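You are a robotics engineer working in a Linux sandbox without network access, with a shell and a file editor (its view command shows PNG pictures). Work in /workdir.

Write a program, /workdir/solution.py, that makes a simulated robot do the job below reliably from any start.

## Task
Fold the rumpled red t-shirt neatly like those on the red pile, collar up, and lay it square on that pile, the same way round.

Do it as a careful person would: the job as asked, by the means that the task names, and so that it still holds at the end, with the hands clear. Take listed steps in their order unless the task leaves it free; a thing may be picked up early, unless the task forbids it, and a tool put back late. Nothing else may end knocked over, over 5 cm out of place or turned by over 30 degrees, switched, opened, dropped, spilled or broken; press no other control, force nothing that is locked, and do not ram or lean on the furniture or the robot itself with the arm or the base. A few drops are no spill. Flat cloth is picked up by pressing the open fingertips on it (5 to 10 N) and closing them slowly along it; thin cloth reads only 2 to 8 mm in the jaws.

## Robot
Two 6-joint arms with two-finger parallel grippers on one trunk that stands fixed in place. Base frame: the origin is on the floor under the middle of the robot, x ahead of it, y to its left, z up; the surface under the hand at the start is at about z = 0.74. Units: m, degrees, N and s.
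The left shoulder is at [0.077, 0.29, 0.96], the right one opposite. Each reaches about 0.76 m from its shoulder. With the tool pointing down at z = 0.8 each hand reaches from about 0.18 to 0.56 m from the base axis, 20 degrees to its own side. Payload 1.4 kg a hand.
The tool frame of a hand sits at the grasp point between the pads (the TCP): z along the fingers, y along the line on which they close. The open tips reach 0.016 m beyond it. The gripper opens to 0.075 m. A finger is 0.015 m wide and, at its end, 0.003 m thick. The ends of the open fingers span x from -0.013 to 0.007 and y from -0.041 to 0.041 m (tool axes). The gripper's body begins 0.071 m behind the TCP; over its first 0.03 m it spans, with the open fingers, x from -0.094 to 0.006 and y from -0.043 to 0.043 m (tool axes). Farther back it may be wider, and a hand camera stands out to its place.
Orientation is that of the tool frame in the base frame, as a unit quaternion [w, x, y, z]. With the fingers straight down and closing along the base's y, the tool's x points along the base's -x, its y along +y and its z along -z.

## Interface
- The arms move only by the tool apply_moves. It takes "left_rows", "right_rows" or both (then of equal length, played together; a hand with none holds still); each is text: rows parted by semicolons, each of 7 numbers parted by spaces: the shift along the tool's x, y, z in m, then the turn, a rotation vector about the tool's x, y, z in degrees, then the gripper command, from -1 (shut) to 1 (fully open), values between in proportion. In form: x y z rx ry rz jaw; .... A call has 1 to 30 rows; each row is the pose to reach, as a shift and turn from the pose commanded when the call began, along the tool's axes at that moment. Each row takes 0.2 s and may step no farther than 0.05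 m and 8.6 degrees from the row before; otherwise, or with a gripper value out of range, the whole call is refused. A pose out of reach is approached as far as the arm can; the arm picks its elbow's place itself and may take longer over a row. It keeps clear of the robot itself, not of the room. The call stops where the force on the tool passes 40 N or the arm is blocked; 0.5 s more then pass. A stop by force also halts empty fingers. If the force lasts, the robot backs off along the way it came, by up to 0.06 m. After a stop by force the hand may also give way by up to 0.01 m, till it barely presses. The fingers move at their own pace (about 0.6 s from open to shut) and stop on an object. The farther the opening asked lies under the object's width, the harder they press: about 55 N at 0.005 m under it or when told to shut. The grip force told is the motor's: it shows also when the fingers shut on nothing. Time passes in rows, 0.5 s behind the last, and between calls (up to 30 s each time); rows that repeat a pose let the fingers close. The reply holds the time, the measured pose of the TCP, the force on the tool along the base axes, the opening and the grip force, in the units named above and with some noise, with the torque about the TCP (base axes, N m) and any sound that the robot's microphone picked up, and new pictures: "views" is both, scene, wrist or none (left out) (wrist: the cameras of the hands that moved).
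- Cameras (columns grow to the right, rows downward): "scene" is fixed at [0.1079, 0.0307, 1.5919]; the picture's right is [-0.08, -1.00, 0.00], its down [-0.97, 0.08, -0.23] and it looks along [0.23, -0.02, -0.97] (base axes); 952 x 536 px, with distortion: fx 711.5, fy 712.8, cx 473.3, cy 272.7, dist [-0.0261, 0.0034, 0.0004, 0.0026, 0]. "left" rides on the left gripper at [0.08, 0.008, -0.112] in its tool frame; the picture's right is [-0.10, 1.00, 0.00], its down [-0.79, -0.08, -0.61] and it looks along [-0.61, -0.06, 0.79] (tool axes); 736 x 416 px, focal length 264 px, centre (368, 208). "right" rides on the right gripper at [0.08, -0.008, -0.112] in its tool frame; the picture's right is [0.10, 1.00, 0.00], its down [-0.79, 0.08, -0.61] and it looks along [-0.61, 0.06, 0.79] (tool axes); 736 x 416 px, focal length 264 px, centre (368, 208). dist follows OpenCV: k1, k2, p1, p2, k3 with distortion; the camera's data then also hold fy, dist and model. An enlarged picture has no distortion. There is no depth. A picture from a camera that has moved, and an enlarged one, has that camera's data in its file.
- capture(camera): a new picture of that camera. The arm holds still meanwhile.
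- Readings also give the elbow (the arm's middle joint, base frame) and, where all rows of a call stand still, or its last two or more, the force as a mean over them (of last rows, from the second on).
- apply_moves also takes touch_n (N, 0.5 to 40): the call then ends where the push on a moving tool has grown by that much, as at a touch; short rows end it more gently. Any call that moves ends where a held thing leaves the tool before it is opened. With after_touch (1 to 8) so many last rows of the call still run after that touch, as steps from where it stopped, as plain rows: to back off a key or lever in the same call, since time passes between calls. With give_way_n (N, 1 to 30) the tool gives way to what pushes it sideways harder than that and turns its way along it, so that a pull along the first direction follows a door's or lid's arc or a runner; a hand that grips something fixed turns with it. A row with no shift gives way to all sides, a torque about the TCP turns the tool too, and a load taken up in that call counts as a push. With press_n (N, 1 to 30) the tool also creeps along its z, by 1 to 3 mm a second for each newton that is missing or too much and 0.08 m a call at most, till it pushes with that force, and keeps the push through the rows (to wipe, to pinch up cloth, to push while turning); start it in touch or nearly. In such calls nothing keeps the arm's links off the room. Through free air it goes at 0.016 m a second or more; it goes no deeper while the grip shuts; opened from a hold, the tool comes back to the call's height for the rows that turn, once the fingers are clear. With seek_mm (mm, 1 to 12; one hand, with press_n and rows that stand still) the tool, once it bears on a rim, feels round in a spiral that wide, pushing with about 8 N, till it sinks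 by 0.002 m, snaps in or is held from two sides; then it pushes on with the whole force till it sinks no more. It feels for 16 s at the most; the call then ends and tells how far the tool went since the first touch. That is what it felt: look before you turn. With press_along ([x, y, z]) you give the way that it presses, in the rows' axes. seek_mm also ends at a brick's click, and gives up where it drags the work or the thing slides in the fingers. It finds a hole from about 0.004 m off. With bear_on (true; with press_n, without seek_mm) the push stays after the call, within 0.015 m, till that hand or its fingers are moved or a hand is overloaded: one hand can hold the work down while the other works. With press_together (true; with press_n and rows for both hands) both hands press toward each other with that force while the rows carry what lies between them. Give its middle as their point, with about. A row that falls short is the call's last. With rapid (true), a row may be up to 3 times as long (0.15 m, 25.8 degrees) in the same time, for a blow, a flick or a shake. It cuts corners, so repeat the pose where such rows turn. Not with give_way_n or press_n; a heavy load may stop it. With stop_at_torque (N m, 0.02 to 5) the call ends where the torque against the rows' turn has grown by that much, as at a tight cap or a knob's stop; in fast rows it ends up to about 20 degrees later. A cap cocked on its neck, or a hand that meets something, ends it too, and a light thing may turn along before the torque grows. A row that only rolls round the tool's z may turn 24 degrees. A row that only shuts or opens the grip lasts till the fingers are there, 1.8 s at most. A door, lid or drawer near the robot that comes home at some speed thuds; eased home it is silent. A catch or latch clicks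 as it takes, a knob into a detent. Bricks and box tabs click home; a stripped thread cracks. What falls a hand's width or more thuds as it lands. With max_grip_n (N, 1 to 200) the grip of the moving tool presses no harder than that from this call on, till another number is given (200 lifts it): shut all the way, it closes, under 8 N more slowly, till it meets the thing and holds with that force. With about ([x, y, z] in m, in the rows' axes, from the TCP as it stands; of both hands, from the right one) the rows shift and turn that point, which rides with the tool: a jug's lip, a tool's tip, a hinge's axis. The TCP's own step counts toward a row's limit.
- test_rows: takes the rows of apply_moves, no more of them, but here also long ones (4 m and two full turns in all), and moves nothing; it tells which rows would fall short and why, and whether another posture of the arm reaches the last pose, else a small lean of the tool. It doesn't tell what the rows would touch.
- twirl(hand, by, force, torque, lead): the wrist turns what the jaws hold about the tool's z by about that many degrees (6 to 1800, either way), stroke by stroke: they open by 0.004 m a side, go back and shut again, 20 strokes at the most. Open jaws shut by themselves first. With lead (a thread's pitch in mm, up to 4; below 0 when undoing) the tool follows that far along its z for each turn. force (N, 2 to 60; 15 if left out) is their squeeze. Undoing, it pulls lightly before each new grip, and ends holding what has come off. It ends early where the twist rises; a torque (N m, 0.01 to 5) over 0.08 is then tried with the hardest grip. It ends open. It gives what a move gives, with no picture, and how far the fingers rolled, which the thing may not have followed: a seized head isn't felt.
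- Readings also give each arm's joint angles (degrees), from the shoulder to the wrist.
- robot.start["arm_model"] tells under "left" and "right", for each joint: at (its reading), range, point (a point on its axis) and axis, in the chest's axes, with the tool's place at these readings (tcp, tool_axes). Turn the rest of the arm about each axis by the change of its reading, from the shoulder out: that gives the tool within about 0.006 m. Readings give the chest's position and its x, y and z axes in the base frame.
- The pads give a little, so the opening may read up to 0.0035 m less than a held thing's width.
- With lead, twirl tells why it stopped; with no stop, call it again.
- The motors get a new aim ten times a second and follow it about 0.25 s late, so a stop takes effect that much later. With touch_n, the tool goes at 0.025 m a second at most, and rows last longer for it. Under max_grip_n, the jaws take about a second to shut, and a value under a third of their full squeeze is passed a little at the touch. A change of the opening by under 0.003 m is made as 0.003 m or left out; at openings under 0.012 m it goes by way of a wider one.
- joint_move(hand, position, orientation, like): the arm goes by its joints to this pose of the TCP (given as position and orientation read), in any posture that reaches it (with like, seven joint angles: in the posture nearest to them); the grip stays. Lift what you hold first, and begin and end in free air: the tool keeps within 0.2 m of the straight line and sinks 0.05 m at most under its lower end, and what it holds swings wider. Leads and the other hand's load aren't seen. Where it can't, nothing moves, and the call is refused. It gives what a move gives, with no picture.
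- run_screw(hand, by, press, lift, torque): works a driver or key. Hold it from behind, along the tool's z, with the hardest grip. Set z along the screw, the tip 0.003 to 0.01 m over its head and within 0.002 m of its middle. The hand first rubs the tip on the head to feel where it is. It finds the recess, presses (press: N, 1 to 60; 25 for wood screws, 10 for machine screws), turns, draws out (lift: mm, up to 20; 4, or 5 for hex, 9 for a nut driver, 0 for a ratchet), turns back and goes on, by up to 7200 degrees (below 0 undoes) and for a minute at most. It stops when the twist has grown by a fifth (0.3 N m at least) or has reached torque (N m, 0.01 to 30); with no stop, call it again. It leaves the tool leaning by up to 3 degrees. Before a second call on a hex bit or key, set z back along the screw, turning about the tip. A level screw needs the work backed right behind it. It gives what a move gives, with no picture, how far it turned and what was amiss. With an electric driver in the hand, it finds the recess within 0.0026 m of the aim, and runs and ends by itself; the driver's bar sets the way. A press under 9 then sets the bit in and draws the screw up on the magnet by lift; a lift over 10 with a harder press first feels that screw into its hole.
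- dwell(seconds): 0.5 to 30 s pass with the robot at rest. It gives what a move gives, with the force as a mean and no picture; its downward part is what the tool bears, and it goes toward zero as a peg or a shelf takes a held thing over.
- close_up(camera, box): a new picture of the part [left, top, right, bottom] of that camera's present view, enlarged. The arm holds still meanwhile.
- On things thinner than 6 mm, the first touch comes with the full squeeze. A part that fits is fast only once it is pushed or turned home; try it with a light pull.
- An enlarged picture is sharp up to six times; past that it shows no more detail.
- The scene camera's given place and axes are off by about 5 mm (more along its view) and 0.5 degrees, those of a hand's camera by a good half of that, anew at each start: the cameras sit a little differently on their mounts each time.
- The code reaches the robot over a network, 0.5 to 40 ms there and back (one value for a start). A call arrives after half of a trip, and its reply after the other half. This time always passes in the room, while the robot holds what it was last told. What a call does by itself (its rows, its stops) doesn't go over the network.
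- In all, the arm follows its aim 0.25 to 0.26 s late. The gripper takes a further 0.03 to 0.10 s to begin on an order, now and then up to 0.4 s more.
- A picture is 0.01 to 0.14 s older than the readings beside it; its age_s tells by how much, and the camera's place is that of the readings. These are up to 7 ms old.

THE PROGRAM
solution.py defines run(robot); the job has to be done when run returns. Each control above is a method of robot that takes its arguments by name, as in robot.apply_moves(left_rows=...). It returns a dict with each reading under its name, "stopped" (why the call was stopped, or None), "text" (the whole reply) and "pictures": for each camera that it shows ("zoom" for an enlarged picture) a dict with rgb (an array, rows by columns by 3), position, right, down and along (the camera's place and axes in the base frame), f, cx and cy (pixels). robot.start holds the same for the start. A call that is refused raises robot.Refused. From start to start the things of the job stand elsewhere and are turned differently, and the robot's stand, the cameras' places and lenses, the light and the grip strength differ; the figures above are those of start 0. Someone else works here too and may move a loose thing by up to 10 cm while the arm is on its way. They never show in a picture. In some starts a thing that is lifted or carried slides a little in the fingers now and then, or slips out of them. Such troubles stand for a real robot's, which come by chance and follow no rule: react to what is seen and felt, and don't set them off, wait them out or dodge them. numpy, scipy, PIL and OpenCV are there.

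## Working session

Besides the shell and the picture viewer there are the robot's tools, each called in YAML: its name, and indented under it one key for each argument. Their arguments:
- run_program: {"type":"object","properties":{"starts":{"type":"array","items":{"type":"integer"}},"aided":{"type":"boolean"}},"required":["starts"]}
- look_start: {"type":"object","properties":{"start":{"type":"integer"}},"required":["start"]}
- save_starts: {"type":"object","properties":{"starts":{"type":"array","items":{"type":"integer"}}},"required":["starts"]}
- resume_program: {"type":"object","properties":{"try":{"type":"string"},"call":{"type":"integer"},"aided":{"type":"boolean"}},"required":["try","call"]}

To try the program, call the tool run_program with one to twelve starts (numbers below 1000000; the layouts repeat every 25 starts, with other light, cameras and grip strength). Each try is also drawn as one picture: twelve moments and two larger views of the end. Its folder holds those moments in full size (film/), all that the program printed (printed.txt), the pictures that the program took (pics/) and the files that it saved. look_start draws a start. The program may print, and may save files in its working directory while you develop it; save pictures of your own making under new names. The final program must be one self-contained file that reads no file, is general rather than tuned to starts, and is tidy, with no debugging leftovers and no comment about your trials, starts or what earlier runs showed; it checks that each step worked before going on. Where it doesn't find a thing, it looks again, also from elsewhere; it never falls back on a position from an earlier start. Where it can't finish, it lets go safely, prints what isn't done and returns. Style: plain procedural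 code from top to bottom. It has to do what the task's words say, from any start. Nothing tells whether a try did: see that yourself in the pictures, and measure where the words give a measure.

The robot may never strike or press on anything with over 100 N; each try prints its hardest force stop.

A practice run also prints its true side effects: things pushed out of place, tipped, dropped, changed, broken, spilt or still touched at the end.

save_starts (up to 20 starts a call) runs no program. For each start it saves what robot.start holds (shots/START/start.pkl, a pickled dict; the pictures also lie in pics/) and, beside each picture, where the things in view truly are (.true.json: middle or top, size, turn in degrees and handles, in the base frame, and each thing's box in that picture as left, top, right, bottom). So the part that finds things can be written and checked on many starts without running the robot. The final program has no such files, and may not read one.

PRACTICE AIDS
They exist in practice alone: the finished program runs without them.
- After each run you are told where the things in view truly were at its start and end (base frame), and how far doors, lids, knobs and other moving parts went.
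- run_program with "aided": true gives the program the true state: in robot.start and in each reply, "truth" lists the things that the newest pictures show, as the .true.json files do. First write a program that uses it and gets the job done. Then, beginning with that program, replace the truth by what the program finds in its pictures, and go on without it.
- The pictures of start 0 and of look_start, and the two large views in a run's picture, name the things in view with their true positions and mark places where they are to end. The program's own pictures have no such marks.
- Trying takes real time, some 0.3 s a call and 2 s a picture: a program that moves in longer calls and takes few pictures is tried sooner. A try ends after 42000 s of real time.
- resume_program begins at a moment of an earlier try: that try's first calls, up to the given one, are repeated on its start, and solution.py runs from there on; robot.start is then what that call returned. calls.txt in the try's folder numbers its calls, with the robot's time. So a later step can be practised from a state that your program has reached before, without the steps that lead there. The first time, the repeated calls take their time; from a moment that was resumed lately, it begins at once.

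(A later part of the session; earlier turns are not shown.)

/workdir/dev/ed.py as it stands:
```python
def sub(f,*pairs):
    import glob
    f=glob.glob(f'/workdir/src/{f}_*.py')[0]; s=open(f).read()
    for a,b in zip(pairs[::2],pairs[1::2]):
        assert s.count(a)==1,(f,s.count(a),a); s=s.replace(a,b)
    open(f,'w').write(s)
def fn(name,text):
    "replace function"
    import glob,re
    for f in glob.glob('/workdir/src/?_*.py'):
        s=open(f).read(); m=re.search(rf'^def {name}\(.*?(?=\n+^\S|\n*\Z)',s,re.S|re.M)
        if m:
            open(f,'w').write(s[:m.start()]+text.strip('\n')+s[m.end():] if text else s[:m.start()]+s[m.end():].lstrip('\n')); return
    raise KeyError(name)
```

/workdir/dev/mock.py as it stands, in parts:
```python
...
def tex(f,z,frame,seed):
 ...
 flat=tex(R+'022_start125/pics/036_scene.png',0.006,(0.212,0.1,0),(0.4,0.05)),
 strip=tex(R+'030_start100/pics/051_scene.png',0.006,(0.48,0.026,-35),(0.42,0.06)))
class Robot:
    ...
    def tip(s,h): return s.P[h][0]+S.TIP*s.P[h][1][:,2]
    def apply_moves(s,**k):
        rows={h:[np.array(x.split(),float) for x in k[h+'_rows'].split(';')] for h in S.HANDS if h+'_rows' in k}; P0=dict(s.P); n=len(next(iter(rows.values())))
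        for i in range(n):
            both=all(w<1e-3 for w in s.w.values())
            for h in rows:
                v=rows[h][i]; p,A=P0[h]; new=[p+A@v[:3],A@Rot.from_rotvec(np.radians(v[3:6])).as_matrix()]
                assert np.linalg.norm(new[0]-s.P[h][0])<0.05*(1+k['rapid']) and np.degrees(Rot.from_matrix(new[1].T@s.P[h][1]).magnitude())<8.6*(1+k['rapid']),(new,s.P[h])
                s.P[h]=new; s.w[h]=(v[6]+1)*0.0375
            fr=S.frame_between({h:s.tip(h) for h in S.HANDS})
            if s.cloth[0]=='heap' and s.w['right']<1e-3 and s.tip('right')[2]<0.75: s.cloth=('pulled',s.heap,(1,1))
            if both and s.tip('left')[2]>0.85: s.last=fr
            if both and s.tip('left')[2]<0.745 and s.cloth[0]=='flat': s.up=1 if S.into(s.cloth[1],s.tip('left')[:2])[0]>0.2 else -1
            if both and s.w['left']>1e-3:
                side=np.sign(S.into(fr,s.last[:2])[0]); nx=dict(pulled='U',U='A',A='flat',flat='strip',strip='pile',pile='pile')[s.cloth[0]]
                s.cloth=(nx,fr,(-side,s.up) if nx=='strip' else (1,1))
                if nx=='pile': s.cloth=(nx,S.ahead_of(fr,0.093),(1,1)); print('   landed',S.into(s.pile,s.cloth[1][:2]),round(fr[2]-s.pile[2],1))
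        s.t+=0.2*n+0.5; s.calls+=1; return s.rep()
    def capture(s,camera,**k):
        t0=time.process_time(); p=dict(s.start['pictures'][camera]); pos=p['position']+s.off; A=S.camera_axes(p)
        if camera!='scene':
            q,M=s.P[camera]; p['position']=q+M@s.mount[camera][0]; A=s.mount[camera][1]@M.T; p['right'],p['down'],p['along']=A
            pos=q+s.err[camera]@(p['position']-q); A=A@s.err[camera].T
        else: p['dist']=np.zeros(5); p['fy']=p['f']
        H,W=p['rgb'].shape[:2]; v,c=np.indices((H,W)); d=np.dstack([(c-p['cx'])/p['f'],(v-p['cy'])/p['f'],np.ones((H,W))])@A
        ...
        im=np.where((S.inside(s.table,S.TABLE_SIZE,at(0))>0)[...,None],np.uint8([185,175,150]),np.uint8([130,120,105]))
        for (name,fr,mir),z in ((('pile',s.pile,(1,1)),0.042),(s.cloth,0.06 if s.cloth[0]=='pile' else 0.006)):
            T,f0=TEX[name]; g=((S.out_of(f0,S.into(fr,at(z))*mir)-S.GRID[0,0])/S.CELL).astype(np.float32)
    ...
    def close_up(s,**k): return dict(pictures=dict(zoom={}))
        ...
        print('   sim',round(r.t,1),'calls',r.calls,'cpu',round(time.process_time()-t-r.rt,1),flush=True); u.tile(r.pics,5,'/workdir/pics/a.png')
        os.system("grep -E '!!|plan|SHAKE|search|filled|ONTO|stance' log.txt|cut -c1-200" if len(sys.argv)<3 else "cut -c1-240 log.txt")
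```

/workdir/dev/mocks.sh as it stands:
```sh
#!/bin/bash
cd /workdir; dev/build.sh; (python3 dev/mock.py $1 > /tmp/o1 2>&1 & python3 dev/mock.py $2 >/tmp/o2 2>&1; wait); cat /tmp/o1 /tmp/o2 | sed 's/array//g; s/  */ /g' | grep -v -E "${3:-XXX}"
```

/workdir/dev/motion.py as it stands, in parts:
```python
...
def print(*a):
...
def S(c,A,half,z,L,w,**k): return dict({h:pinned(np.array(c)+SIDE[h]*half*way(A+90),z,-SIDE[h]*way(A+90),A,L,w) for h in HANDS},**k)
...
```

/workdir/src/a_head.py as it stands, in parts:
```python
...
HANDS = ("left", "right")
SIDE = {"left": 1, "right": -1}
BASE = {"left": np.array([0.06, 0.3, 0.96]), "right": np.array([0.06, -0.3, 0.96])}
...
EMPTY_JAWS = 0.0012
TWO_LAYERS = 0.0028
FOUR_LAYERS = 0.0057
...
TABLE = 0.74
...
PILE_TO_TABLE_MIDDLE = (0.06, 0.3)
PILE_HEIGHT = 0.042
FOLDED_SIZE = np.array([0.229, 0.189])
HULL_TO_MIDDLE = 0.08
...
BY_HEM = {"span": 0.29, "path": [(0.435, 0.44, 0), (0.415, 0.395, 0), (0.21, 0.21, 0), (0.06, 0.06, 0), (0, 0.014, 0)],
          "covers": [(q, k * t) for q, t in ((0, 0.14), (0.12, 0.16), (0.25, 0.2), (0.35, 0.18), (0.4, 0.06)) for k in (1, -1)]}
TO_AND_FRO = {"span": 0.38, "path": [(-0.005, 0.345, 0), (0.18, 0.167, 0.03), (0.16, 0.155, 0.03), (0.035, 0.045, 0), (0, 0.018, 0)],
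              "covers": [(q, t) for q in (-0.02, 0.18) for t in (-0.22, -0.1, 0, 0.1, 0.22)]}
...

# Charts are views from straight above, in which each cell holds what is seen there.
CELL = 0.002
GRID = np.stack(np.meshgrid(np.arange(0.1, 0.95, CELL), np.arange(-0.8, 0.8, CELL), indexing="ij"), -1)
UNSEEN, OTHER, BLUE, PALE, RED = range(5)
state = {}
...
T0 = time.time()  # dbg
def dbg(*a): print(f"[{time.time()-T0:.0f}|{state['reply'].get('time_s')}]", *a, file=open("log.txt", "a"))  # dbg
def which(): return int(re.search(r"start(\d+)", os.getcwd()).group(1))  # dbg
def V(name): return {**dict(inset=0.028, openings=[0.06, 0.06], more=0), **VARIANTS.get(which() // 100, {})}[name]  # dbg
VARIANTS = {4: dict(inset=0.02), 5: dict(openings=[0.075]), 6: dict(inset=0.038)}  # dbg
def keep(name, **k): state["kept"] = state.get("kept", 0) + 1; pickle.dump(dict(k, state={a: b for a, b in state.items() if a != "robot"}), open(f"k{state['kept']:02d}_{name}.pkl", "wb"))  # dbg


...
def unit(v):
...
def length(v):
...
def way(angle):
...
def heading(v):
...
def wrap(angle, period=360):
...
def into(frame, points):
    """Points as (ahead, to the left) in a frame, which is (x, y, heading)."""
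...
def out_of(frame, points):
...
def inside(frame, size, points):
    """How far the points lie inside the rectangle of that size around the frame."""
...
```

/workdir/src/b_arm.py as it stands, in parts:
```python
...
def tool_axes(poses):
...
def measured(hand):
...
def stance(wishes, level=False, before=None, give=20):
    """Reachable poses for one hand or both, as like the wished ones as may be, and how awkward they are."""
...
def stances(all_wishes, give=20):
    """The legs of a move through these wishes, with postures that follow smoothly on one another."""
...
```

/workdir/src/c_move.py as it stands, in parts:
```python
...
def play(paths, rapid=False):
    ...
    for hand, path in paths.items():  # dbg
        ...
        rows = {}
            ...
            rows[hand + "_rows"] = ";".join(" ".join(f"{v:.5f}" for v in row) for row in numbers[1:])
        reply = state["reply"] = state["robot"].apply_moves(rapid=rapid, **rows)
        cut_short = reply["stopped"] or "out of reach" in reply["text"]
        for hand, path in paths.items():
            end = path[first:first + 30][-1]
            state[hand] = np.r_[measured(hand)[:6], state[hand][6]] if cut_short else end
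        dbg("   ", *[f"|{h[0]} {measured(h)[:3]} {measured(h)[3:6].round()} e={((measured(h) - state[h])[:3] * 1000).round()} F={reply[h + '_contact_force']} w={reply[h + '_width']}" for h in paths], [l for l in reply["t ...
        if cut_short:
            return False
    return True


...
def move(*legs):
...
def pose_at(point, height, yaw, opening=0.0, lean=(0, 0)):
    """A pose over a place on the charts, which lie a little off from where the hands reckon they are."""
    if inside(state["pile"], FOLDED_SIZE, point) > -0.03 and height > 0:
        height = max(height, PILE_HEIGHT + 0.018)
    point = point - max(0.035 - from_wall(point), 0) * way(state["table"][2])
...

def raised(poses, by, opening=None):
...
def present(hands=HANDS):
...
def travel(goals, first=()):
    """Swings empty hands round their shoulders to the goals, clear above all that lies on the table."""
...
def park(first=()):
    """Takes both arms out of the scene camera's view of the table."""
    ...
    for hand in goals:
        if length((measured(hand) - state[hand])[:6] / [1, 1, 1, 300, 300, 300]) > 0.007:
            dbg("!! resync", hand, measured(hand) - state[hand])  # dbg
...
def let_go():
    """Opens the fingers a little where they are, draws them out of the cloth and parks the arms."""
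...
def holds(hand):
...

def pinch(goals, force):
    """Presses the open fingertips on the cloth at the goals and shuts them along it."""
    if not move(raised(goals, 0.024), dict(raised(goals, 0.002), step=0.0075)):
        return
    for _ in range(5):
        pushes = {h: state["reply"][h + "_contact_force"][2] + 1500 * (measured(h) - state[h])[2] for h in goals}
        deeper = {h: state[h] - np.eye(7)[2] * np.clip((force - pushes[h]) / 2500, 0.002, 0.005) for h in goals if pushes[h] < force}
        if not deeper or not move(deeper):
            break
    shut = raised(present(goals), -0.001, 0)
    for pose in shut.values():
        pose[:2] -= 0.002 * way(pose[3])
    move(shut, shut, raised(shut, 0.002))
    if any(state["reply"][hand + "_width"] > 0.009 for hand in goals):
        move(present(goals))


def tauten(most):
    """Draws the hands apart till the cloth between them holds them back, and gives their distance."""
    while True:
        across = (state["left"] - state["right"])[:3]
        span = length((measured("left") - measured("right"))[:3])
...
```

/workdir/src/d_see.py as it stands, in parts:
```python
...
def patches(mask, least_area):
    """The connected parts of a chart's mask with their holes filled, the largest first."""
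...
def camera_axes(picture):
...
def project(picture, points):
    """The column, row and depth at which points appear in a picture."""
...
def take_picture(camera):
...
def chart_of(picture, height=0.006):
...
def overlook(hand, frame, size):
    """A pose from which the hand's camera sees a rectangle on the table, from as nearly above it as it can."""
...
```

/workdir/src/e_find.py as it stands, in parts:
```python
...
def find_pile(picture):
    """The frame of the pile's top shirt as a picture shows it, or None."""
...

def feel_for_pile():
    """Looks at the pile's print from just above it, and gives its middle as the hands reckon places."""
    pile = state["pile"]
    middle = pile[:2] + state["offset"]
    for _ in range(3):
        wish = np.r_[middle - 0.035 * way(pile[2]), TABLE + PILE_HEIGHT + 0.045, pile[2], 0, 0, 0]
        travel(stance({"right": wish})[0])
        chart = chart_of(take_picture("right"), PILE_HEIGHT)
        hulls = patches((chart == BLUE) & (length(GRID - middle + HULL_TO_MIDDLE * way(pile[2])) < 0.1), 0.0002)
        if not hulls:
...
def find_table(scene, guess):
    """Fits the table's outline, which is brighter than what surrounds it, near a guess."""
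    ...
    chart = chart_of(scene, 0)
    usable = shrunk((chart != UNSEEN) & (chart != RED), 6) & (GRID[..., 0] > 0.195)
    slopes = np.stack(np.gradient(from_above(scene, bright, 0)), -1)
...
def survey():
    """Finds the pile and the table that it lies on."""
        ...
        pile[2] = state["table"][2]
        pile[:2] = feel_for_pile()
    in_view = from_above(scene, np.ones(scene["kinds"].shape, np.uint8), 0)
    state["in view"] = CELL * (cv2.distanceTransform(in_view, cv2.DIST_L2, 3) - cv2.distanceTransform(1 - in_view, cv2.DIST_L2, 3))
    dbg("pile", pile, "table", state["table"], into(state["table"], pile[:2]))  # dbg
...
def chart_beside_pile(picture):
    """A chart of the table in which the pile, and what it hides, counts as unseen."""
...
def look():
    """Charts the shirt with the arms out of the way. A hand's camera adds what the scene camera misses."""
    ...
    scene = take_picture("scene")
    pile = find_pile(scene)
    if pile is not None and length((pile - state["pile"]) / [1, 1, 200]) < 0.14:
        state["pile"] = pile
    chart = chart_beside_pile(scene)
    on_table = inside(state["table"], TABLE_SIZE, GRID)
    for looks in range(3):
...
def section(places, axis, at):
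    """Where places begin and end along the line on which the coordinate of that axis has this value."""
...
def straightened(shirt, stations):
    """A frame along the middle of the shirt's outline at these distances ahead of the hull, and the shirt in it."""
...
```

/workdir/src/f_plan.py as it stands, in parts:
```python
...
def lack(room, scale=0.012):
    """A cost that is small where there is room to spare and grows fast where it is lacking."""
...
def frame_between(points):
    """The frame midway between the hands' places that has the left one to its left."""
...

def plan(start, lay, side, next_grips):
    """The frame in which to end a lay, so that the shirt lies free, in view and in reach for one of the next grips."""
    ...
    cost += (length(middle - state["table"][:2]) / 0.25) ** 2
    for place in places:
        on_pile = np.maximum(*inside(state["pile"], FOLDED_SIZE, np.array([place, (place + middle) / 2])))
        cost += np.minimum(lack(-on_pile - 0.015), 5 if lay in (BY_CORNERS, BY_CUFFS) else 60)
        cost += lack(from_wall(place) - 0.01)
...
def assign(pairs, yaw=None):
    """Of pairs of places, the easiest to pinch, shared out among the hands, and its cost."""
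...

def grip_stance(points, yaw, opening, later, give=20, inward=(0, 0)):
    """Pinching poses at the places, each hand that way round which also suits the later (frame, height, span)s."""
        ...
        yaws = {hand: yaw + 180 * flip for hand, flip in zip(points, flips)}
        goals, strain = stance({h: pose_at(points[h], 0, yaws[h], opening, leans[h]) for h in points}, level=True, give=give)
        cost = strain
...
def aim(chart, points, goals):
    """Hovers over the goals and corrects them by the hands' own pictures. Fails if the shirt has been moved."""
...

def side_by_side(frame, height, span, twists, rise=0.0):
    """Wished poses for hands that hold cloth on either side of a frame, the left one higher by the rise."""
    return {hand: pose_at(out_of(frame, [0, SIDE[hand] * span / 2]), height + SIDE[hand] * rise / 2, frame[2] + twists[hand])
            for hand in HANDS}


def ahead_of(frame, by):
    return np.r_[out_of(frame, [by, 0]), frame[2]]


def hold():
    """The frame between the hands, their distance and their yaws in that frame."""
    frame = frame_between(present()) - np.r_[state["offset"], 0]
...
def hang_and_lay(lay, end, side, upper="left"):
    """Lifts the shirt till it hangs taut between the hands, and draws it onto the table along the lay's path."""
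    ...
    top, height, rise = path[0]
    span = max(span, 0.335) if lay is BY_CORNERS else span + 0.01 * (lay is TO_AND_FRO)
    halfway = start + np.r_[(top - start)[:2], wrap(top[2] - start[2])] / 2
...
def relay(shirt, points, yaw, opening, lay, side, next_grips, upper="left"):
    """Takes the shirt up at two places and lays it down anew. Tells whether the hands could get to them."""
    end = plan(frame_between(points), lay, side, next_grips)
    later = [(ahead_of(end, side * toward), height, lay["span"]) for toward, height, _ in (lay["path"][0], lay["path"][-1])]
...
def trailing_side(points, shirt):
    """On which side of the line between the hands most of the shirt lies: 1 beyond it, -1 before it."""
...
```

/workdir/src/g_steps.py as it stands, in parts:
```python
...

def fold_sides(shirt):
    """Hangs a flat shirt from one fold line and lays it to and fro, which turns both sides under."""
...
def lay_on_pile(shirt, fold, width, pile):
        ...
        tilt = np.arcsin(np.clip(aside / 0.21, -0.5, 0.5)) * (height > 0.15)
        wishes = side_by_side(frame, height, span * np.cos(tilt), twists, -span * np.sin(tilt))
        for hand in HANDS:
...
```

```bash
cd /workdir && cp -r src /tmp/src_043 && python3 - <<'E'
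import sys,re; sys.path.insert(0,'dev')
from ed import *
s=open('src/a_head.py').read()
a=s.index('TO_AND_FRO = {'); b=s.index('# Charts are views')
s=s[:a]+'''BY_COLLAR = dict(BY_HEM, span=0.12, covers=[(q, t) for q in (0, 0.13, 0.26, 0.4) for t in (-0.12, 0.12)])
BY_FOLD = {"span": 0.11, "path": [(0.21, 0.3, 0), (0.205, 0.19, 0), (0.03, 0.05, 0), (0, 0.02, 0)],
           "covers": [(q, t) for q in (-0.04, 0.09, 0.22) for t in (-0.13, 0.13)]}
TO_AND_FRO = {"span": 0.38, "folds": True, "covers": [(q, t) for q in (-0.02, 0.18) for t in (-0.22, -0.1, 0, 0.1, 0.22)]}
ONTO_PILE = [(0.115, 0.275), (0.112, 0.228), (0.03, 0.168), (-0.052, 0.088), (-0.086, 0.054)]

'''+s[b:]
a=s.index('def V(name)'); b=s.index('def keep(')
s=s[:a]+'''def V(name): return {**dict(inset=0.03, width=0.158, more=0, redo=0), **VARIANTS.get(which() // 100 % 10, {})}[name]  # dbg
VARIANTS = {7: dict(redo=1), 8: dict(width=0.15), 9: dict(inset=0.04)}  # dbg
'''+s[b:]
s=s.replace('FOLDED_SIZE = np.array([0.229, 0.189])','FOLDED_SIZE = np.array([0.222, 0.182])\nHALF_BODY = 0.157\nSTRIP_WIDTH = 0.158\nTOLERANCE = 0.025')
open('src/a_head.py','w').write(s)

sub('c','''        reply = state["reply"] = state["robot"].apply_moves(rapid=rapid, **rows)
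        cut_short = reply["stopped"] or "out of reach" in reply["text"]
''','''        try:
            reply = state["reply"] = state["robot"].apply_moves(rapid=rapid, **rows)
        except state["robot"].Refused as refusal:
            print("A move was refused:", refusal)
            return False
        cut_short = reply["stopped"] or "out of reach" in reply["text"] or "now the measured one" in reply["text"]
''','PILE_HEIGHT + 0.018','PILE_HEIGHT + 0.012',
'/ [1, 1, 1, 300, 300, 300]) > 0.007','/ [1, 1, 1, 300, 300, 300]) > 0.02')
fn('pinch','''
def pinch(goals, force):
    """Presses the open fingertips on the cloth at the goals and shuts them along it. Gives the heights of the touches."""
    lags = {hand: (measured(hand) - state[hand])[2] for hand in goals}
    lags = {hand: lag - np.clip(lag, -0.002, 0.002) for hand, lag in lags.items()}
    if not move(raised(goals, 0.024), dict(raised(goals, 0.002), step=0.0075)):
        return {}
    for _ in range(6):
        pushes = {h: state["reply"][h + "_contact_force"][2] + 1500 * ((measured(h) - state[h])[2] - lags[h]) for h in goals}
        deeper = {h: state[h] - np.eye(7)[2] * np.clip((force - pushes[h]) / 2500, 0.002, 0.005) for h in goals if pushes[h] < force}
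        if not deeper or not move(deeper):
            break
    heights = {hand: measured(hand)[2] - TABLE for hand in goals}
    shut = raised(present(goals), -0.001, 0)
    for pose in shut.values():
        pose[:2] -= 0.002 * way(pose[3])
    move(shut, shut, raised(shut, 0.002))
    if any(state["reply"][hand + "_width"] > 0.009 for hand in goals):
        move(present(goals))
    return heights
''')

sub('e','''(GRID[..., 0] > 0.195)''','''((GRID[..., 0] > 0.235) | (np.abs(GRID[..., 1]) > 0.52))''',
'''        pile[:2] = feel_for_pile()
''','''        pile[:2] = feel_for_pile()
        state["table"] = find_table(scene, np.r_[out_of(pile, PILE_TO_TABLE_MIDDLE), pile[2]])
''','''    pile = find_pile(scene)
    if pile is not None and length((pile - state["pile"]) / [1, 1, 200]) < 0.14:
        state["pile"] = pile
    chart = chart_beside_pile(scene)
''','''    if not state["covered"]:
        follow_pile(scene)
    chart = chart_beside_pile(scene)
''','''def feel_for_pile():''','''def follow_pile(scene):
    """Notes where the pile is now, if the scene picture shows it."""
    pile = find_pile(scene)
    if pile is not None and length((pile - state["pile"]) / [1, 1, 200]) < 0.14:
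        state["pile"] = pile


def feel_for_pile():''')

sub('f','''    for place in places:
        on_pile = np.maximum(*inside(state["pile"], FOLDED_SIZE, np.array([place, (place + middle) / 2])))
''','''    pile = state["pile"]
    if "folds" in lay:
        pile = berth()
        cost += lack(75 - np.abs(wrap(frames[:, 2] + 90 * SIDE[upper] - pile[2])), 5)
    for place in places:
        on_pile = np.maximum(*inside(pile, FOLDED_SIZE, np.array([place, (place + middle) / 2])))
''','def plan(start, lay, side, next_grips):','''def berth():
    """Where the pile has to lie for the left hand to reach its far edge: where it is, or farther to the left."""
    pile, shifts = state["pile"], np.arange(0, 0.26, 0.01)
    corners = out_of(pile, np.c_[np.full(len(shifts), ONTO_PILE[0][0]), shifts + 0.05])
    radii = length(corners - BASE["left"][:2])
    return np.r_[out_of(pile, [0, shifts[np.argmin(np.abs(radii - 0.74))] * (radii[0] > 0.783)]), pile[2]]


def plan(start, lay, side, next_grips, upper="left"):''',
'''def grip_stance(points, yaw, opening, later, give=20, inward=(0, 0)):''','''def grip_stance(points, yaw, opening, later, give=20, inward=(0, 0), floor=0):''',
'pose_at(points[h], 0, yaws[h], opening, leans[h])','pose_at(points[h], floor, yaws[h], opening, leans[h])',
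'0.01 * (lay is TO_AND_FRO)','0.01 * ("folds" in lay)',
'end = plan(frame_between(points), lay, side, next_grips)','end = plan(frame_between(points), lay, side, next_grips, upper)')
fn('grasp','''
def gather(goals, middle, thickness):
    """Pinches till the jaws hold that thickness of cloth. After a miss, a hand tries nearer to the cloth's middle."""
    hands = list(goals)
    move(raised(goals, 0.05))
    for tries_left in (2, 1, 0):
        for hand, height in pinch(goals, 16 if thickness > TWO_LAYERS else 10).items():
            state["sag"][hand] = np.clip(1.4 * (height - 0.004), -0.01, 0.014) if height < 0.025 else 0
        move(raised(goals, 0.025, 0))
        goals = {h: goals[h] for h in goals if not holds(h) or state["reply"][h + "_width"] < thickness}
        if not goals or not tries_left:
            break
        for hand, goal in goals.items():
            goal[:2] += 0.007 * (not holds(hand)) * unit(middle - goal[:2])
            goal[6] = min(goal[6], 0.06)
        move(raised(goals, 0.012, 0), raised(goals, 0.018, 0.03), raised(goals, 0.026))
    return all(map(holds, hands))


def grasp(shirt, points, goals, thickness=EMPTY_JAWS):
    """Takes the shirt at the places, and tells whether the hands hold it."""
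    if goals is None or not (aim(shirt["chart"], points, goals) or any(map(holds, HANDS))):
        return False
    return gather(goals, shirt["points"].mean(0), thickness)
''')
fn('side_by_side','''
def side_by_side(frame, height, span, twists, rise=0.0):
    """Wished poses for hands that hold cloth on either side of a frame, the left one higher by the rise.

    Each hand goes higher by as much as it was found to sag when it last touched the table.
    """
    wishes = {}
    for hand, side in SIDE.items():
        wishes[hand] = pose_at(out_of(frame, [0, side * span / 2]), height + side * rise / 2, frame[2] + twists[hand])
        wishes[hand][2] += state["sag"][hand]
    return wishes
''')

s=open('src/g_steps.py').read()
s=s[:s.index('def fold_sides(')]+'''def fold_line(places, neck, side):
    """Where to pinch shoulder and hem on one side, how far out its edge will lie, and how unfit that side is.

    The side has to lie either open or turned under all along.
    """
    rims = np.array([max(side * section(places, 0, at)) - side * neck[1] for at in (0.13, -0.03, -0.09, -0.15, -0.21)])
    if np.abs(rims[1:] - HALF_BODY).max() < 0.035 and rims[0] > 0.12:
        edge, unfit = V("width") / 2, 0
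        outs = edge - 0.004, rims[-1] - HALF_BODY + edge - 0.002
    elif rims.min() > 0.055 and rims.max() < 0.125:
        edge, unfit = rims.mean() + 0.004, np.mean(((rims - V("width") / 2) / 0.01) ** 2) + 3 * (side != state["held side"])
        outs = rims[0] - 0.014, rims[-1] - 0.014
    else:
        return None
    shoulder, hem = neck[1] + side * np.array(outs)
    line = np.array([(section(places, 1, shoulder)[1] - 0.017, shoulder), (section(places, 1, hem)[0] + 0.019, hem)])
    dbg("line?", side, rims, line.ravel(), unfit)  # dbg
    return (line, edge, unfit) if line[0, 0] - line[1, 0] > 0.34 else None


def fold_sides(shirt):
    """Hangs a shirt that lies at its full length from one fold line and lays it to and fro, which turns both sides under."""
    if shirt["neck"] is None:
        return False
    frame, places = straightened(shirt, np.arange(-0.19, -0.02, 0.02))
    neck = into(frame, shirt["neck"])
    dbg("flat?", neck, np.array([np.ptp(section(places, 0, at)) for at in (-0.2, -0.14, -0.08, -0.03)]))  # dbg
    if neck[0] < 0.14 or abs(neck[1]) > 0.05 or any(abs(into(frame, part.mean(0))[1]) < 0.06 for part in shirt["pale"] if len(part) > 600):
        return False
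    choices = []
    for side in (1, -1):
        found = fold_line(places, neck, side)
        if found:
            points, cost = assign([out_of(frame, found[0])], frame[2])
            choices.append((cost + min(found[2], 15), side, points, found[1]))
    for cost, state["held side"], points, edge in sorted(choices):
        dbg("SIDES", frame, points, cost, edge)  # dbg
        turn = edge + V("width") / 2 + 0.003
        path = [(-0.015, 0.345, 0), (turn, turn - 0.013, 0.03), (turn - 0.02, turn - 0.025, 0.03), (0.035, 0.045, 0), (0, 0.018, 0)]
        upper = max(HANDS, key=lambda hand: into(frame, points[hand])[0])
        side = trailing_side(points, shirt)
        grips = [((0.018, 0), (0.14, 0))[::side * SIDE[upper]] + (0,)]
        if cost < 35 and relay(shirt, points, frame[2], 0.03, dict(TO_AND_FRO, path=path), side, grips, upper):
            state["strips"] += 1
            return True
    return False


def as_strip(shirt, leeway):
    """The frame in the middle of the last fold, and the width there, if the shirt lies as a neat strip."""
    if shirt["neck"] is None:
        return None
    frame, places = straightened(shirt, np.arange(-0.2, 0.13, 0.02))
    widths = np.array([np.ptp(section(places, 0, at)) for at in np.arange(-0.22, 0.15, 0.03)])
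    ends, neck = section(places, 1, 0), into(frame, shirt["neck"])
    dbg("strip?", frame, shirt["frame"], "widths", widths, "ends", ends, "neck", neck, [len(p) for p in shirt["pale"]])  # dbg
    if max(np.abs(widths - V("width")).max(), 1.3 * abs(neck[1])) > leeway or np.ptp(ends) < 0.395:
        return None
    at = ends[1] - 0.217
    return np.r_[out_of(frame, [at, section(places, 0, at).mean()]), frame[2]], np.ptp(section(places, 0, at))


def undouble(shirt):
    """Hangs a folded shirt by its collar and lays it down at its full length."""
    if shirt["neck"] is None:
        return False
    frame = np.r_[shirt["neck"], heading(shirt["neck"] - shirt["frame"][:2])]
    places = into(frame, shirt["points"])
    if np.ptp(places[:, 1]) > 0.3:
        return False
    points, cost = assign([[out_of(frame, [section(places, 1, at)[1] - 0.013, at]) for at in (-0.058, 0.058)]])
    dbg("UNDOUBLE", points, cost)  # dbg
    lines = [((0.39, side * 0.08), (0.01, side * 0.08))[::order] + (0,) for side in (1, -1) for order in (1, -1)]
    return cost < 30 and relay(shirt, points, frame[2] + 90, 0.03, BY_COLLAR, trailing_side(points, shirt), lines)


# ---------------------------------------------------------------- laying it on the pile

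def slide_pile(goal):
    """Pushes the pile sideways to the goal, with both fingertips against its lowest shirt."""
    pile = state["pile"]
    shift = into(pile, goal[:2])[1]
    if abs(shift) < 0.025:
        return True
    side = np.sign(shift)
    edge = -side * (FOLDED_SIZE[1] / 2 + 0.006) - 0.007
    push = pile[2] + 90 * side
    poses = [{"right": np.r_[out_of(pile, [0.008, edge + at]) + state["offset"], TABLE + height, wrap(push + 180), 28 * way(push), 0.075]}
             for at, height in ((-0.035 * side, 0.09), (-0.03 * side, 0.012), (shift, 0.012), (shift - 0.04 * side, 0.03))]
    dbg("SLIDE", pile, shift)  # dbg
    travel(poses[0])
    del state["pile"]
    move(poses[1], dict(poses[2], step=0.015), poses[2])
    went = into(pile, measured("right")[:2] - state["offset"])[1] - edge
    state["pile"] = np.r_[out_of(pile, [0, side * max(side * went, 0)]), pile[2]]
    park(poses[3:])
    follow_pile(take_picture("scene"))
    dbg("slid", state["pile"], into(goal, state["pile"][:2]))  # dbg
    return abs(into(goal, state["pile"][:2])[1]) < 0.04


def within_reach(frame, height, span):
    """The frame, drawn back by up to 0.04 m till both hands reach."""
    for back in np.arange(0, 0.041, 0.004):
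        radii = [length(out_of(frame, [-back, SIDE[hand] * span / 2]) + state["offset"] - BASE[hand][:2]) for hand in HANDS]
        if np.hypot(max(radii), TABLE + height - BASE["left"][2]) < 0.776:
            break
    return ahead_of(frame, -back)


def over_pile(target, span):
    """The (frame, height, span)s of the lay onto the pile, whose frame as the hands reckon is the target."""
    pile = target - np.r_[state["offset"], 0]
    return [(within_reach(ahead_of(pile, ahead), height, span), height, span) for ahead, height in ONTO_PILE]


def carry_to_pile(shirt, fold, width, target):
    """Lifts the strip across its middle, so that it hangs doubled, and lays it on the pile, collar first."""
    span = width - 2 * V("inset")
    points = {hand: out_of(fold, [0, SIDE[hand] * span / 2]) for hand in HANDS}
    dbg("ONTO PILE", fold, width, target)  # dbg
    if not grasp(shirt, points, grip_stance(points, fold[2] + 90, 0.075, over_pile(target, span)[::4], 6, (30, 10)), FOUR_LAYERS):
        return False
    start, _, twists = hold()
    span = length((measured("left") - measured("right"))[:2]) + 0.004
    leans = {hand: into(np.r_[0, 0, start[2]], state[hand][4:6]) + [20, -SIDE[hand] * V("more")] for hand in HANDS}
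    path = over_pile(target, span)
    all_wishes = []
    for frame, height, _ in [(start, 0.03, span), (start, 0.25, span), ((start + path[0][0]) / 2, 0.28, span)] + path:
        all_wishes.append(side_by_side(frame, height, span, twists))
        for hand in HANDS:
            all_wishes[-1][hand][4:6] = out_of(np.r_[0, 0, frame[2]], leans[hand])
    legs = stances(all_wishes, 6)
    for hand in HANDS: dbg("   legs", *[leg[hand][3:6].round().astype(int) for leg in legs])  # dbg
    if move(*legs[1:4]) and all(map(holds, HANDS)):
        move(*legs[3:])
        return True
    if any(map(holds, HANDS)):
        move(*legs[2::-1])
    return False


def outline_on_pile(picture, frame, height):
    """What a picture shows around the pile, and the places in the pile's frame that cloth covers there."""
    chart = chart_of(picture, height)
    found = patches((chart >= PALE) & (inside(frame, FOLDED_SIZE, GRID) > -0.06 + 0.04 * (height < PILE_HEIGHT)), 0.01)
    return chart, found[0] if found else inside(frame, FOLDED_SIZE, GRID) > -0.1


def judge(before, after):
    """Compares pictures of the pile without and with the shirt.

    Gives the worst miss of size or place, and where the shirt's fold lies in the pile's frame.
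    """
    frame = find_pile(before)
    frame = state["pile"] if frame is None else frame
    bare = into(frame, GRID[outline_on_pile(before, frame, PILE_HEIGHT - 0.008)[1]])
    middle, scale = (bare.min(0) + bare.max(0)) / 2, np.clip(FOLDED_SIZE / np.ptp(bare, axis=0), 0.9, 1.1)
    chart, mask = outline_on_pile(after, frame, PILE_HEIGHT + 0.009)
    places, kinds = (into(frame, GRID[mask]) - middle) * scale, chart[mask]
    low, high = places.min(0), places.max(0)
    fold = np.array([low[0], section(places, 0, low[0] + 0.04).mean()])
    neck = places[(kinds == PALE) & (length(places - [0.08, 0]) < 0.055)]
    hull = places[kinds == BLUE]
    if len(neck) < 60 or len(hull) < 60:
        return 1.0, fold
    sides = np.median([section(places, 0, at) for at in np.arange(-0.08, 0.08, 0.01)], 0)
    sticks_out = max(sides[0] - low[1], high[1] - sides[1])
    misses = np.abs(np.r_[high - low - FOLDED_SIZE, low + FOLDED_SIZE / 2, high - FOLDED_SIZE / 2, 1.4 * sticks_out,
                          neck.mean(0) - [0.08, 0], 0.8 * (np.median(hull, 0) + [0.07, 0])])
    dbg("JUDGE size", (high - low) * 1000, "low", low * 1000, "high", high * 1000, "out", round(sticks_out * 1000), "neck", neck.mean(0) * 1000, "hull", np.median(hull, 0) * 1000, "miss", round(misses.max() * 1000))  # dbg
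    return misses.max(), fold


def lay_on_pile(shirt, fold, width):
    """Brings the pile within reach and the strip onto it. Gives by how much the result misses, if it got there."""
    slide_pile(berth())
    post = {"right": overlook("right", state["pile"], FOLDED_SIZE + 0.06)}
    travel(post)
    before = take_picture("right")
    target = np.r_[(feel_for_pile() + state["pile"][:2] + state["offset"] / 2) / 2, state["pile"][2] - 1]
    state["covered"] = carry_to_pile(shirt, fold, width, target)
    let_go()
    if not state["covered"]:
        return None
    state["extra"]["zoom"] = zoom(out_of(state["pile"], [(a, b) for a in (-0.14, 0.14) for b in (-0.13, 0.13)]))  # dbg
    travel(post)
    after = take_picture("right")
    keep("final", before=before, after=after, **state.pop("extra"))  # dbg
    miss, fold = judge(before, after)
    state["fold"] = np.r_[out_of(target, np.clip(fold, [-0.12, -0.03], [-0.1, 0.03])), target[2]]
    return miss


def take_off_pile():
    """Takes the folded shirt by its fold and lays it on the table again."""
    fold = state["fold"] - np.r_[state["offset"], 0]
    points = {hand: out_of(fold, [0.028, SIDE[hand] * 0.055]) for hand in HANDS}
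    dbg("TAKE OFF", fold)  # dbg
    end = plan(frame_between(points), BY_FOLD, 1, [((0.2, 0.06), (0.2, -0.06), 90)])
    goals = grip_stance(points, fold[2] + 90, 0.05, [(end, 0.02, 0.11)], inward=(30, 10), floor=PILE_HEIGHT)
    if goals and travel(stance(raised(goals, 0.06))[0]) and gather(goals, out_of(fold, [0.2, 0]), TWO_LAYERS):
        hang_and_lay(BY_FOLD, end, 1)
        state["covered"] = False
    let_go()


# ---------------------------------------------------------------- the whole job

def fold_and_stack():
    """Works on the shirt till it lies neatly on the pile. Gives what is left undone, or None."""
    lays = 0
    for state["round"] in range(V("redo") * 5 + 8):
        shirt = look() or look()
        if time.time() - T0 > 9000: return "time"  # dbg
        if shirt is None:
            return "the shirt was not found on the table"
        strip = as_strip(shirt, 0.014 + 0.006 * min(state["strips"], 4))
        if strip is None:
            for step in (fold_sides, smooth_by_hem, undouble, spread_by_cuffs, open_heap, shake_out):
                if step(shirt):
                    break
            continue
        state["extra"] = {"strip zoom": zoom(shirt["points"]), "fold": strip[0]}  # dbg
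        miss = lay_on_pile(shirt, *strip)
        if miss is None:
            continue
        lays, state["strips"] = lays + 1, 0
        if lays <= V("redo"):
            take_off_pile()
        if state["covered"]:
            return None if miss <= TOLERANCE else "the shirt is on the pile, but does not lie neatly"
    return "the shirt is not folded and lies on the table"


def run(robot):
    state.clear()
    state.update({"robot": robot, "reply": robot.start, "offset": np.zeros(2), "doubt": 0.015, "misfits": 0, "mounts": {},
                  "sag": dict.fromkeys(HANDS, 0), "held side": 0, "strips": 0, "covered": False})
    for hand in HANDS:
        state[hand] = measured(hand)
        picture, axes = robot.start["pictures"][hand], tool_axes(state[hand])[0]
        state["mounts"][hand] = (picture["position"] - state[hand][:3]) @ axes, camera_axes(picture) @ axes, picture["f"]
    if not survey():
        print("Not done: the pile of folded shirts was not found.")
        return
    home = state["pile"]
    slides = length(berth() - home) > 0
    undone = fold_and_stack()
    if slides and not (slide_pile(home) or slide_pile(home)):
        print("Not done: the pile is not back in its place.")
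    park()
    print(f"Not done: {undone}." if undone else "Done: the shirt lies folded on the pile.")
def zoom(points):  # dbg
    c, r, _ = project(state["scene"], np.c_[points, np.full(len(points), 0.77)])  # dbg
    box = [int(max(c.min() - 10, 0)), int(max(r.min() - 10, 0)), int(min(c.max() + 10, 951)), int(min(r.max() + 10, 535))]  # dbg
    if box[2] - box[0] > 60 and box[3] - box[1] > 60: return dict(state["robot"].close_up(camera="scene", box=box)["pictures"]["zoom"])  # dbg
'''
open('src/g_steps.py','w').write(s)

# mock: pile pushing, packet texture, redo states
s=open('dev/mock.py').read()
s=s.replace(" strip=tex(R+'030_start100/pics/051_scene.png',0.006,(0.48,0.026,-35),(0.42,0.06)))",
" strip=tex(R+'030_start100/pics/051_scene.png',0.006,(0.48,0.026,-35),(0.42,0.06)),\n packet=tex(sorted(u.glob.glob(R+'043_start302/pics/*_scene.png'))[-1],0.05,(0.28,-0.24,0),(0.38,-0.247)))")
s=s.replace("""            fr=S.frame_between({h:s.tip(h) for h in S.HANDS})
""","""            fr=S.frame_between({h:s.tip(h) for h in S.HANDS})
            q=S.into(s.pile,s.tip('right')[:2])
            if s.tip('right')[2]<0.76 and abs(q[0])<0.1 and abs(q[1]+0.007)<0.097: s.pile=np.r_[S.out_of(s.pile,[0,q[1]+0.007-np.sign(q[1])*0.097]),s.pile[2]]
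""")
a=s.index("                side=np.sign"); b=s.index("        s.t+=0.2*n")
s=s[:a]+"""                side=np.sign(S.into(fr,s.last[:2])[0]); nx=dict(pulled='U',U='A',A='flat',flat='strip',strip='packet',packet='packet' if s.onpile else 'strip')[s.cloth[0]]
                if s.cloth[0]=='packet' and nx=='strip': s.cloth=(nx,np.r_[S.out_of(fr,[side*0.195,side*0.075]),fr[2]+90*side],(1.13,1))
                else: s.cloth=(nx,fr,(side*-1.13*-1*-1,s.up) if nx=='strip' else (1,1))
                s.onpile=nx=='packet' and S.inside(s.pile,S.FOLDED_SIZE,fr[:2])>-0.02
                if s.onpile: print('   landed',S.into(s.pile,fr[:2]),round(fr[2]-s.pile[2],1))
"""+s[b:]
s=s.replace("if both and s.w['left']>1e-3:","if both and s.w['left']>1e-3 and s.last is not None:").replace("                if s.onpile: print","                s.last=None\n                if s.onpile: print").replace("s.t=0;","s.t=0; s.onpile=False; s.last=None;").replace("0.06 if s.cloth[0]=='pile' else","0.05 if s.onpile else").replace("'!!|plan|SHAKE|search|filled|ONTO|stance'","'!!|plan|SHAKE|search|filled|ONTO|stance|slid|JUDGE|TAKE|UNDO'")
open('dev/mock.py','w').write(s)
E
cat dev/u.py | head -30; dev/mocks.sh 1,8 9,3 'XX' | dev/f 190
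```

```text
import numpy as np, cv2, json, pickle, glob, os
def load(path):
    d=json.load(open(path[:-4]+'.json'))
    for k in ('position','right','down','along','dist'):
        if k in d: d[k]=np.array(d[k],float)
    d['rgb']=cv2.imread(path)[:,:,::-1].copy()
    return d
def start(s): return pickle.load(open(f'/workdir/shots/{s}/start.pkl','rb'))
def proj(c,P):
    P=np.asarray(P,float)-c['position']
    z=np.maximum(P@c['along'],1e-3);x=P@c['right']/z;y=P@c['down']/z
    if 'dist' in c:
        k1,k2,p1,p2,k3=c['dist'];r=x*x+y*y;g=1+k1*r+k2*r*r+k3*r**3
        x,y=x*g+2*p1*x*y+p2*(r+2*x*x),y*g+p1*(r+2*y*y)+2*p2*x*y
    return np.stack([c['f']*x+c['cx'],c.get('fy',c['f'])*y+c['cy']],-1)
def top(c,z=0.74,x=(0,0.95),y=(-0.7,0.7),res=0.002,grid=True):
    X,Y=np.meshgrid(np.arange(x[1],x[0],-res),np.arange(y[1],y[0],-res),indexing='ij')
    uv=proj(c,np.stack([X,Y,X*0+z],-1)).astype(np.float32)
    im=cv2.remap(c['rgb'][:,:,::-1].copy(),uv[...,0],uv[...,1],cv2.INTER_LINEAR)
    if grid:
        for gx in np.arange(np.ceil(x[0]*10),x[1]*10+.01)/10:
            r=int(round((x[1]-gx)/res)); cv2.putText(im,f'{gx:.1f}',(0,r+4),0,0.4,(255,255,0))
            for gy in np.arange(np.ceil(y[0]*10),y[1]*10+.01)/10:
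                q=int(round((y[1]-gy)/res)); cv2.drawMarker(im,(q,r),(255,255,0),0,5)
                cv2.putText(im,f'{gy:.1f}',(q-12,10),0,0.4,(255,255,0))
    return im
def tile(ims,n,path):
    h=max(i.shape[0] for i in ims);w=max(i.shape[1] for i in ims)
    ims=[cv2.copyMakeBorder(i,0,h-i.shape[0],0,w-i.shape[1],0) for i in ims]
    while len(ims)%n: ims.append(ims[0]*0)
== start 1 pile [.383 -.247 1] heap [.349 .043 -29.59] off [-.004 .005 .]
 landed [-.084 .002] .2
Done: the shirt lies folded on the pile.
 sim 120.3 calls 59 cpu 3.6
[1|2.7] stance {'right': ([27 -4 -2])} [(5 5) (0 0)]
[1|11.9] stance {'left': ([-28 -13 7])} [(40 40) (0 0)]
[1|18.6] plan [.262 -.013 10.651] -> [.255 .08 .] side 1 cost .1
[2|30.9] plan [.408 .155 61.071] -> [.615 .06 .] side -1 cost .6
[2|30.9] stance {'left': ([37 -8 -6]) 'right': ([37 32 24])} [(2 1) (71 68) (13 8) (82 75)]
[3|51.8] plan [.329 .052 -.417] -> [.24 .1 .] side 1 cost .2
[3|51.8] stance {'left': ([-. . -.]) 'right': ([-. . -.])} [(5 0) (8 2) (14 5) (17 7)]
[4|73.6] plan [.427 .016 -89.685] -> [.465 -.04 -75] side -1 cost .1
[4|73.6] stance {'left': ([-1 35 -.]) 'right': ([-16 -10 3])} [(4 2) (8 3) (42 38) (80 75)]
[5|96.7] ONTO PILE [.446 .017 19.103] .15944857065163143 [.385 -.244 1.172]
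[5|96.7] stance {'left': ([-71 13 -38]) 'right': ([109 -8 24])} [(34 23) (34 23) (3 0) (4 2)]
[6|117.8] JUDGE size [235.111 193.427] low [-116.598 -96.737] high [118.513 96.69] out 10 neck [82.206 -10.82] hull [-61.682 -3.948] miss 14
== start 8 pile [.433 -.497 1] heap [.408 -.215 -34.133] off [-.008 .007 .]
 landed [-.088 -.] .0
Done: the shirt lies folded on the pile.
 sim 143.0 calls 64 cpu 4.0
[6|3.1] stance {'right': ([22 . .])} [(15 15) (0 0)]
[7|11.3] stance {'left': ([-33 . -.])} [(5 5) (0 0)]
[7|18.8] plan [.285 -.265 -6.481] -> [.33 -.16 -7.5] side 1 cost .0
[7|33.1] plan [.486 -.1 53.869] -> [.615 -.14 15] side -1 cost .3
[7|33.1] stance {'left': ([32 . .]) 'right': ([32 25 16])} [(2 1) (46 35) (5 1) (48 35)]
[8|53.4] plan [.337 -.222 14.709] -> [.27 -.08 7.5] side 1 cost .6
[8|53.4] stance {'left': ([15 . .]) 'right': ([15 . .])} [(6 0) (14 5) (6 0) (15 5)]
[9|75.0] plan [.446 .012 -82.478] -> [.465 .04 -82.5] side 1 cost .6
[10|75.0] stance {'left': ([6 40 4]) 'right': ([6 -10 -1])} [(4 1) (7 4) (63 58) (74 69)]
[10|104.8] slid [.437 -.31 1.998] [.005 .003]
[11|111.4] ONTO PILE [.464 -.019 3.428] .1605544378469972 [.428 -.304 .998]
[11|111.4] stance {'left': ([-87 2 -35]) 'right': ([-87 -1 20])} [(9 2) (9 2) (4 0) (3 0)]
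[12|133.9] JUDGE size [231.408 187.257] low [-116.557 -95.542] high [114.851 91.715] out 7 neck [83.01 -11.026] hull [-59.817 -4.353] miss 11
[12|143.0] slid [.443 -.503 1.998] [.003 -.]
== start 9 pile [.658 .026 46] heap [.493 .259 14.491] off [.003 .002 .]
 landed [-.087 -.001] .4
Done: the shirt lies folded on the pile.
 sim 179.5 calls 79 cpu 4.9
[1|3.3] stance {'right': ([71 12 33])} [(50 50) (1 1)]
[1|13.5] stance {'left': ([16 . .])} [(4 4) (0 0)]
[2|19.4] plan [.407 .115 29.672] -> [.315 .32 -37.5] side 1 cost 5.5
[2|34.5] plan [.474 .291 22.768] -> [.54 .32 .] side -1 cost 2.0
[2|34.5] stance {'left': ([14 . .]) 'right': ([29 35 19])} [(4 2) (75 73) (11 9) (180 80)]
[3|55.7] plan [.253 .313 -.44] -> [.255 .34 -22.5] side 1 cost 12.7
[3|55.7] stance {'left': ([-. . -.]) 'right': ([-30 -4 3])} [(8 2) (8 2) (10 5) (10 5)]
[4|79.0] plan [.394 .192 67.798] -> [.375 .1 60] side 1 cost 27.0
[4|79.0] stance {'left': ([-24 -14 6]) 'right': ([21 37 15])} [(51 48) (73 70) (186 86) (208 108)]
[5|99.7] SHAKE {'left': ([.251 .284]) 'right': ([.487 .045])} False
[5|99.7] plan [.369 .164 44.687] -> [.345 .36 -30] side 1 cost 1.0
[5|99.7] stance {'left': ([45 . .]) 'right': ([45 14 14])} [(5 0) (50 46) (7 3) (52 48)]
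[5|114.5] !! tight left [.745 .388 1.097 -58.407 89.859 2.37 .] -.009
[6|115.2] !! tight left [.743 .386 1.097 -57.777 86.549 8.641 .] -.005
[6|125.0] UNDOUBLE {'left': ([.54  .302]) 'right': ([.469 .211])} 17.839907885186452
[6|125.0] plan [.504 .257 -37.796] -> [.615 .18 -22.5] side -1 cost 30.0
[6|125.0] stance {'left': ([-109 -5 -14]) 'right': ([56 22 33])} [(26 21) (82 75) (26 20) (82 75)]
[7|153.7] ONTO PILE [.425 .243 -18.486] .1607479733744691 [.658 .025 46.353]
[7|153.7] stance {'left': ([-104 -6 -24]) 'right': ([72 13 38])} [(13 1) (240 140) (7 1) (242 142)]
[8|176.2] JUDGE size [231.897 177.772] low [-117.347 -99.442] high [114.55 78.329] out 12 neck [83.011 -14.271] hull [-63.296 -6.86] miss 17
== start 3 pile [.483 -.497 1] heap [.511 -.226 -41.652] off [-.016 -.002 .]
 landed [-.084 .001] -.1
Done: the shirt lies folded on the pile.
 sim 147.5 calls 65 cpu 3.6
[8|2.9] stance {'right': ([14 . .])} [(43 43) (0 0)]
[8|11.5] stance {'left': ([-41 15 -13])} [(31 31) (0 0)]
[9|18.8] plan [.368 -.228 -25.427] -> [.345 -.14 -7.5] side 1 cost .2
[9|31.9] plan [.498 -.088 53.871] -> [.645 -.1 22.5] side -1 cost .2
[9|31.9] stance {'left': ([32 . .]) 'right': ([32 25 16])} [(2 1) (45 33) (4 1) (47 33)]
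[10|51.8] plan [.379 -.221 22.132] -> [.315 -.06 7.5] side 1 cost 4.2
[10|51.8] stance {'left': ([-157 -. -.]) 'right': ([23 . .])} [(8 0) (15 5) (8 0) (15 5)]
[11|78.7] plan [.49 .027 -82.558] -> [.495 .08 -75] side 1 cost 1.6
[11|78.7] stance {'left': ([-23 37 -16]) 'right': ([7 . .])} [(7 4) (10 6) (82 78) (181 81)]
[12|109.7] slid [.495 -.257 1.901] [.004 -.003]
[12|114.9] ONTO PILE [.502 .017 10.96] .15965523383703203 [.481 -.258 .901]
[12|114.9] stance {'left': ([-79 8 -39]) 'right': ([101 -5 25])} [(9 4) (12 8) (4 0) (5 1)]
[13|136.0] JUDGE size [233.514 191.462] low [-114.943 -95.612] high [118.571 95.85] out 9 neck [84.168 -10.292] hull [-59.108 -2.076] miss 12
[13|147.5] slid [.499 -.496 2.305] [-. -.002]
```

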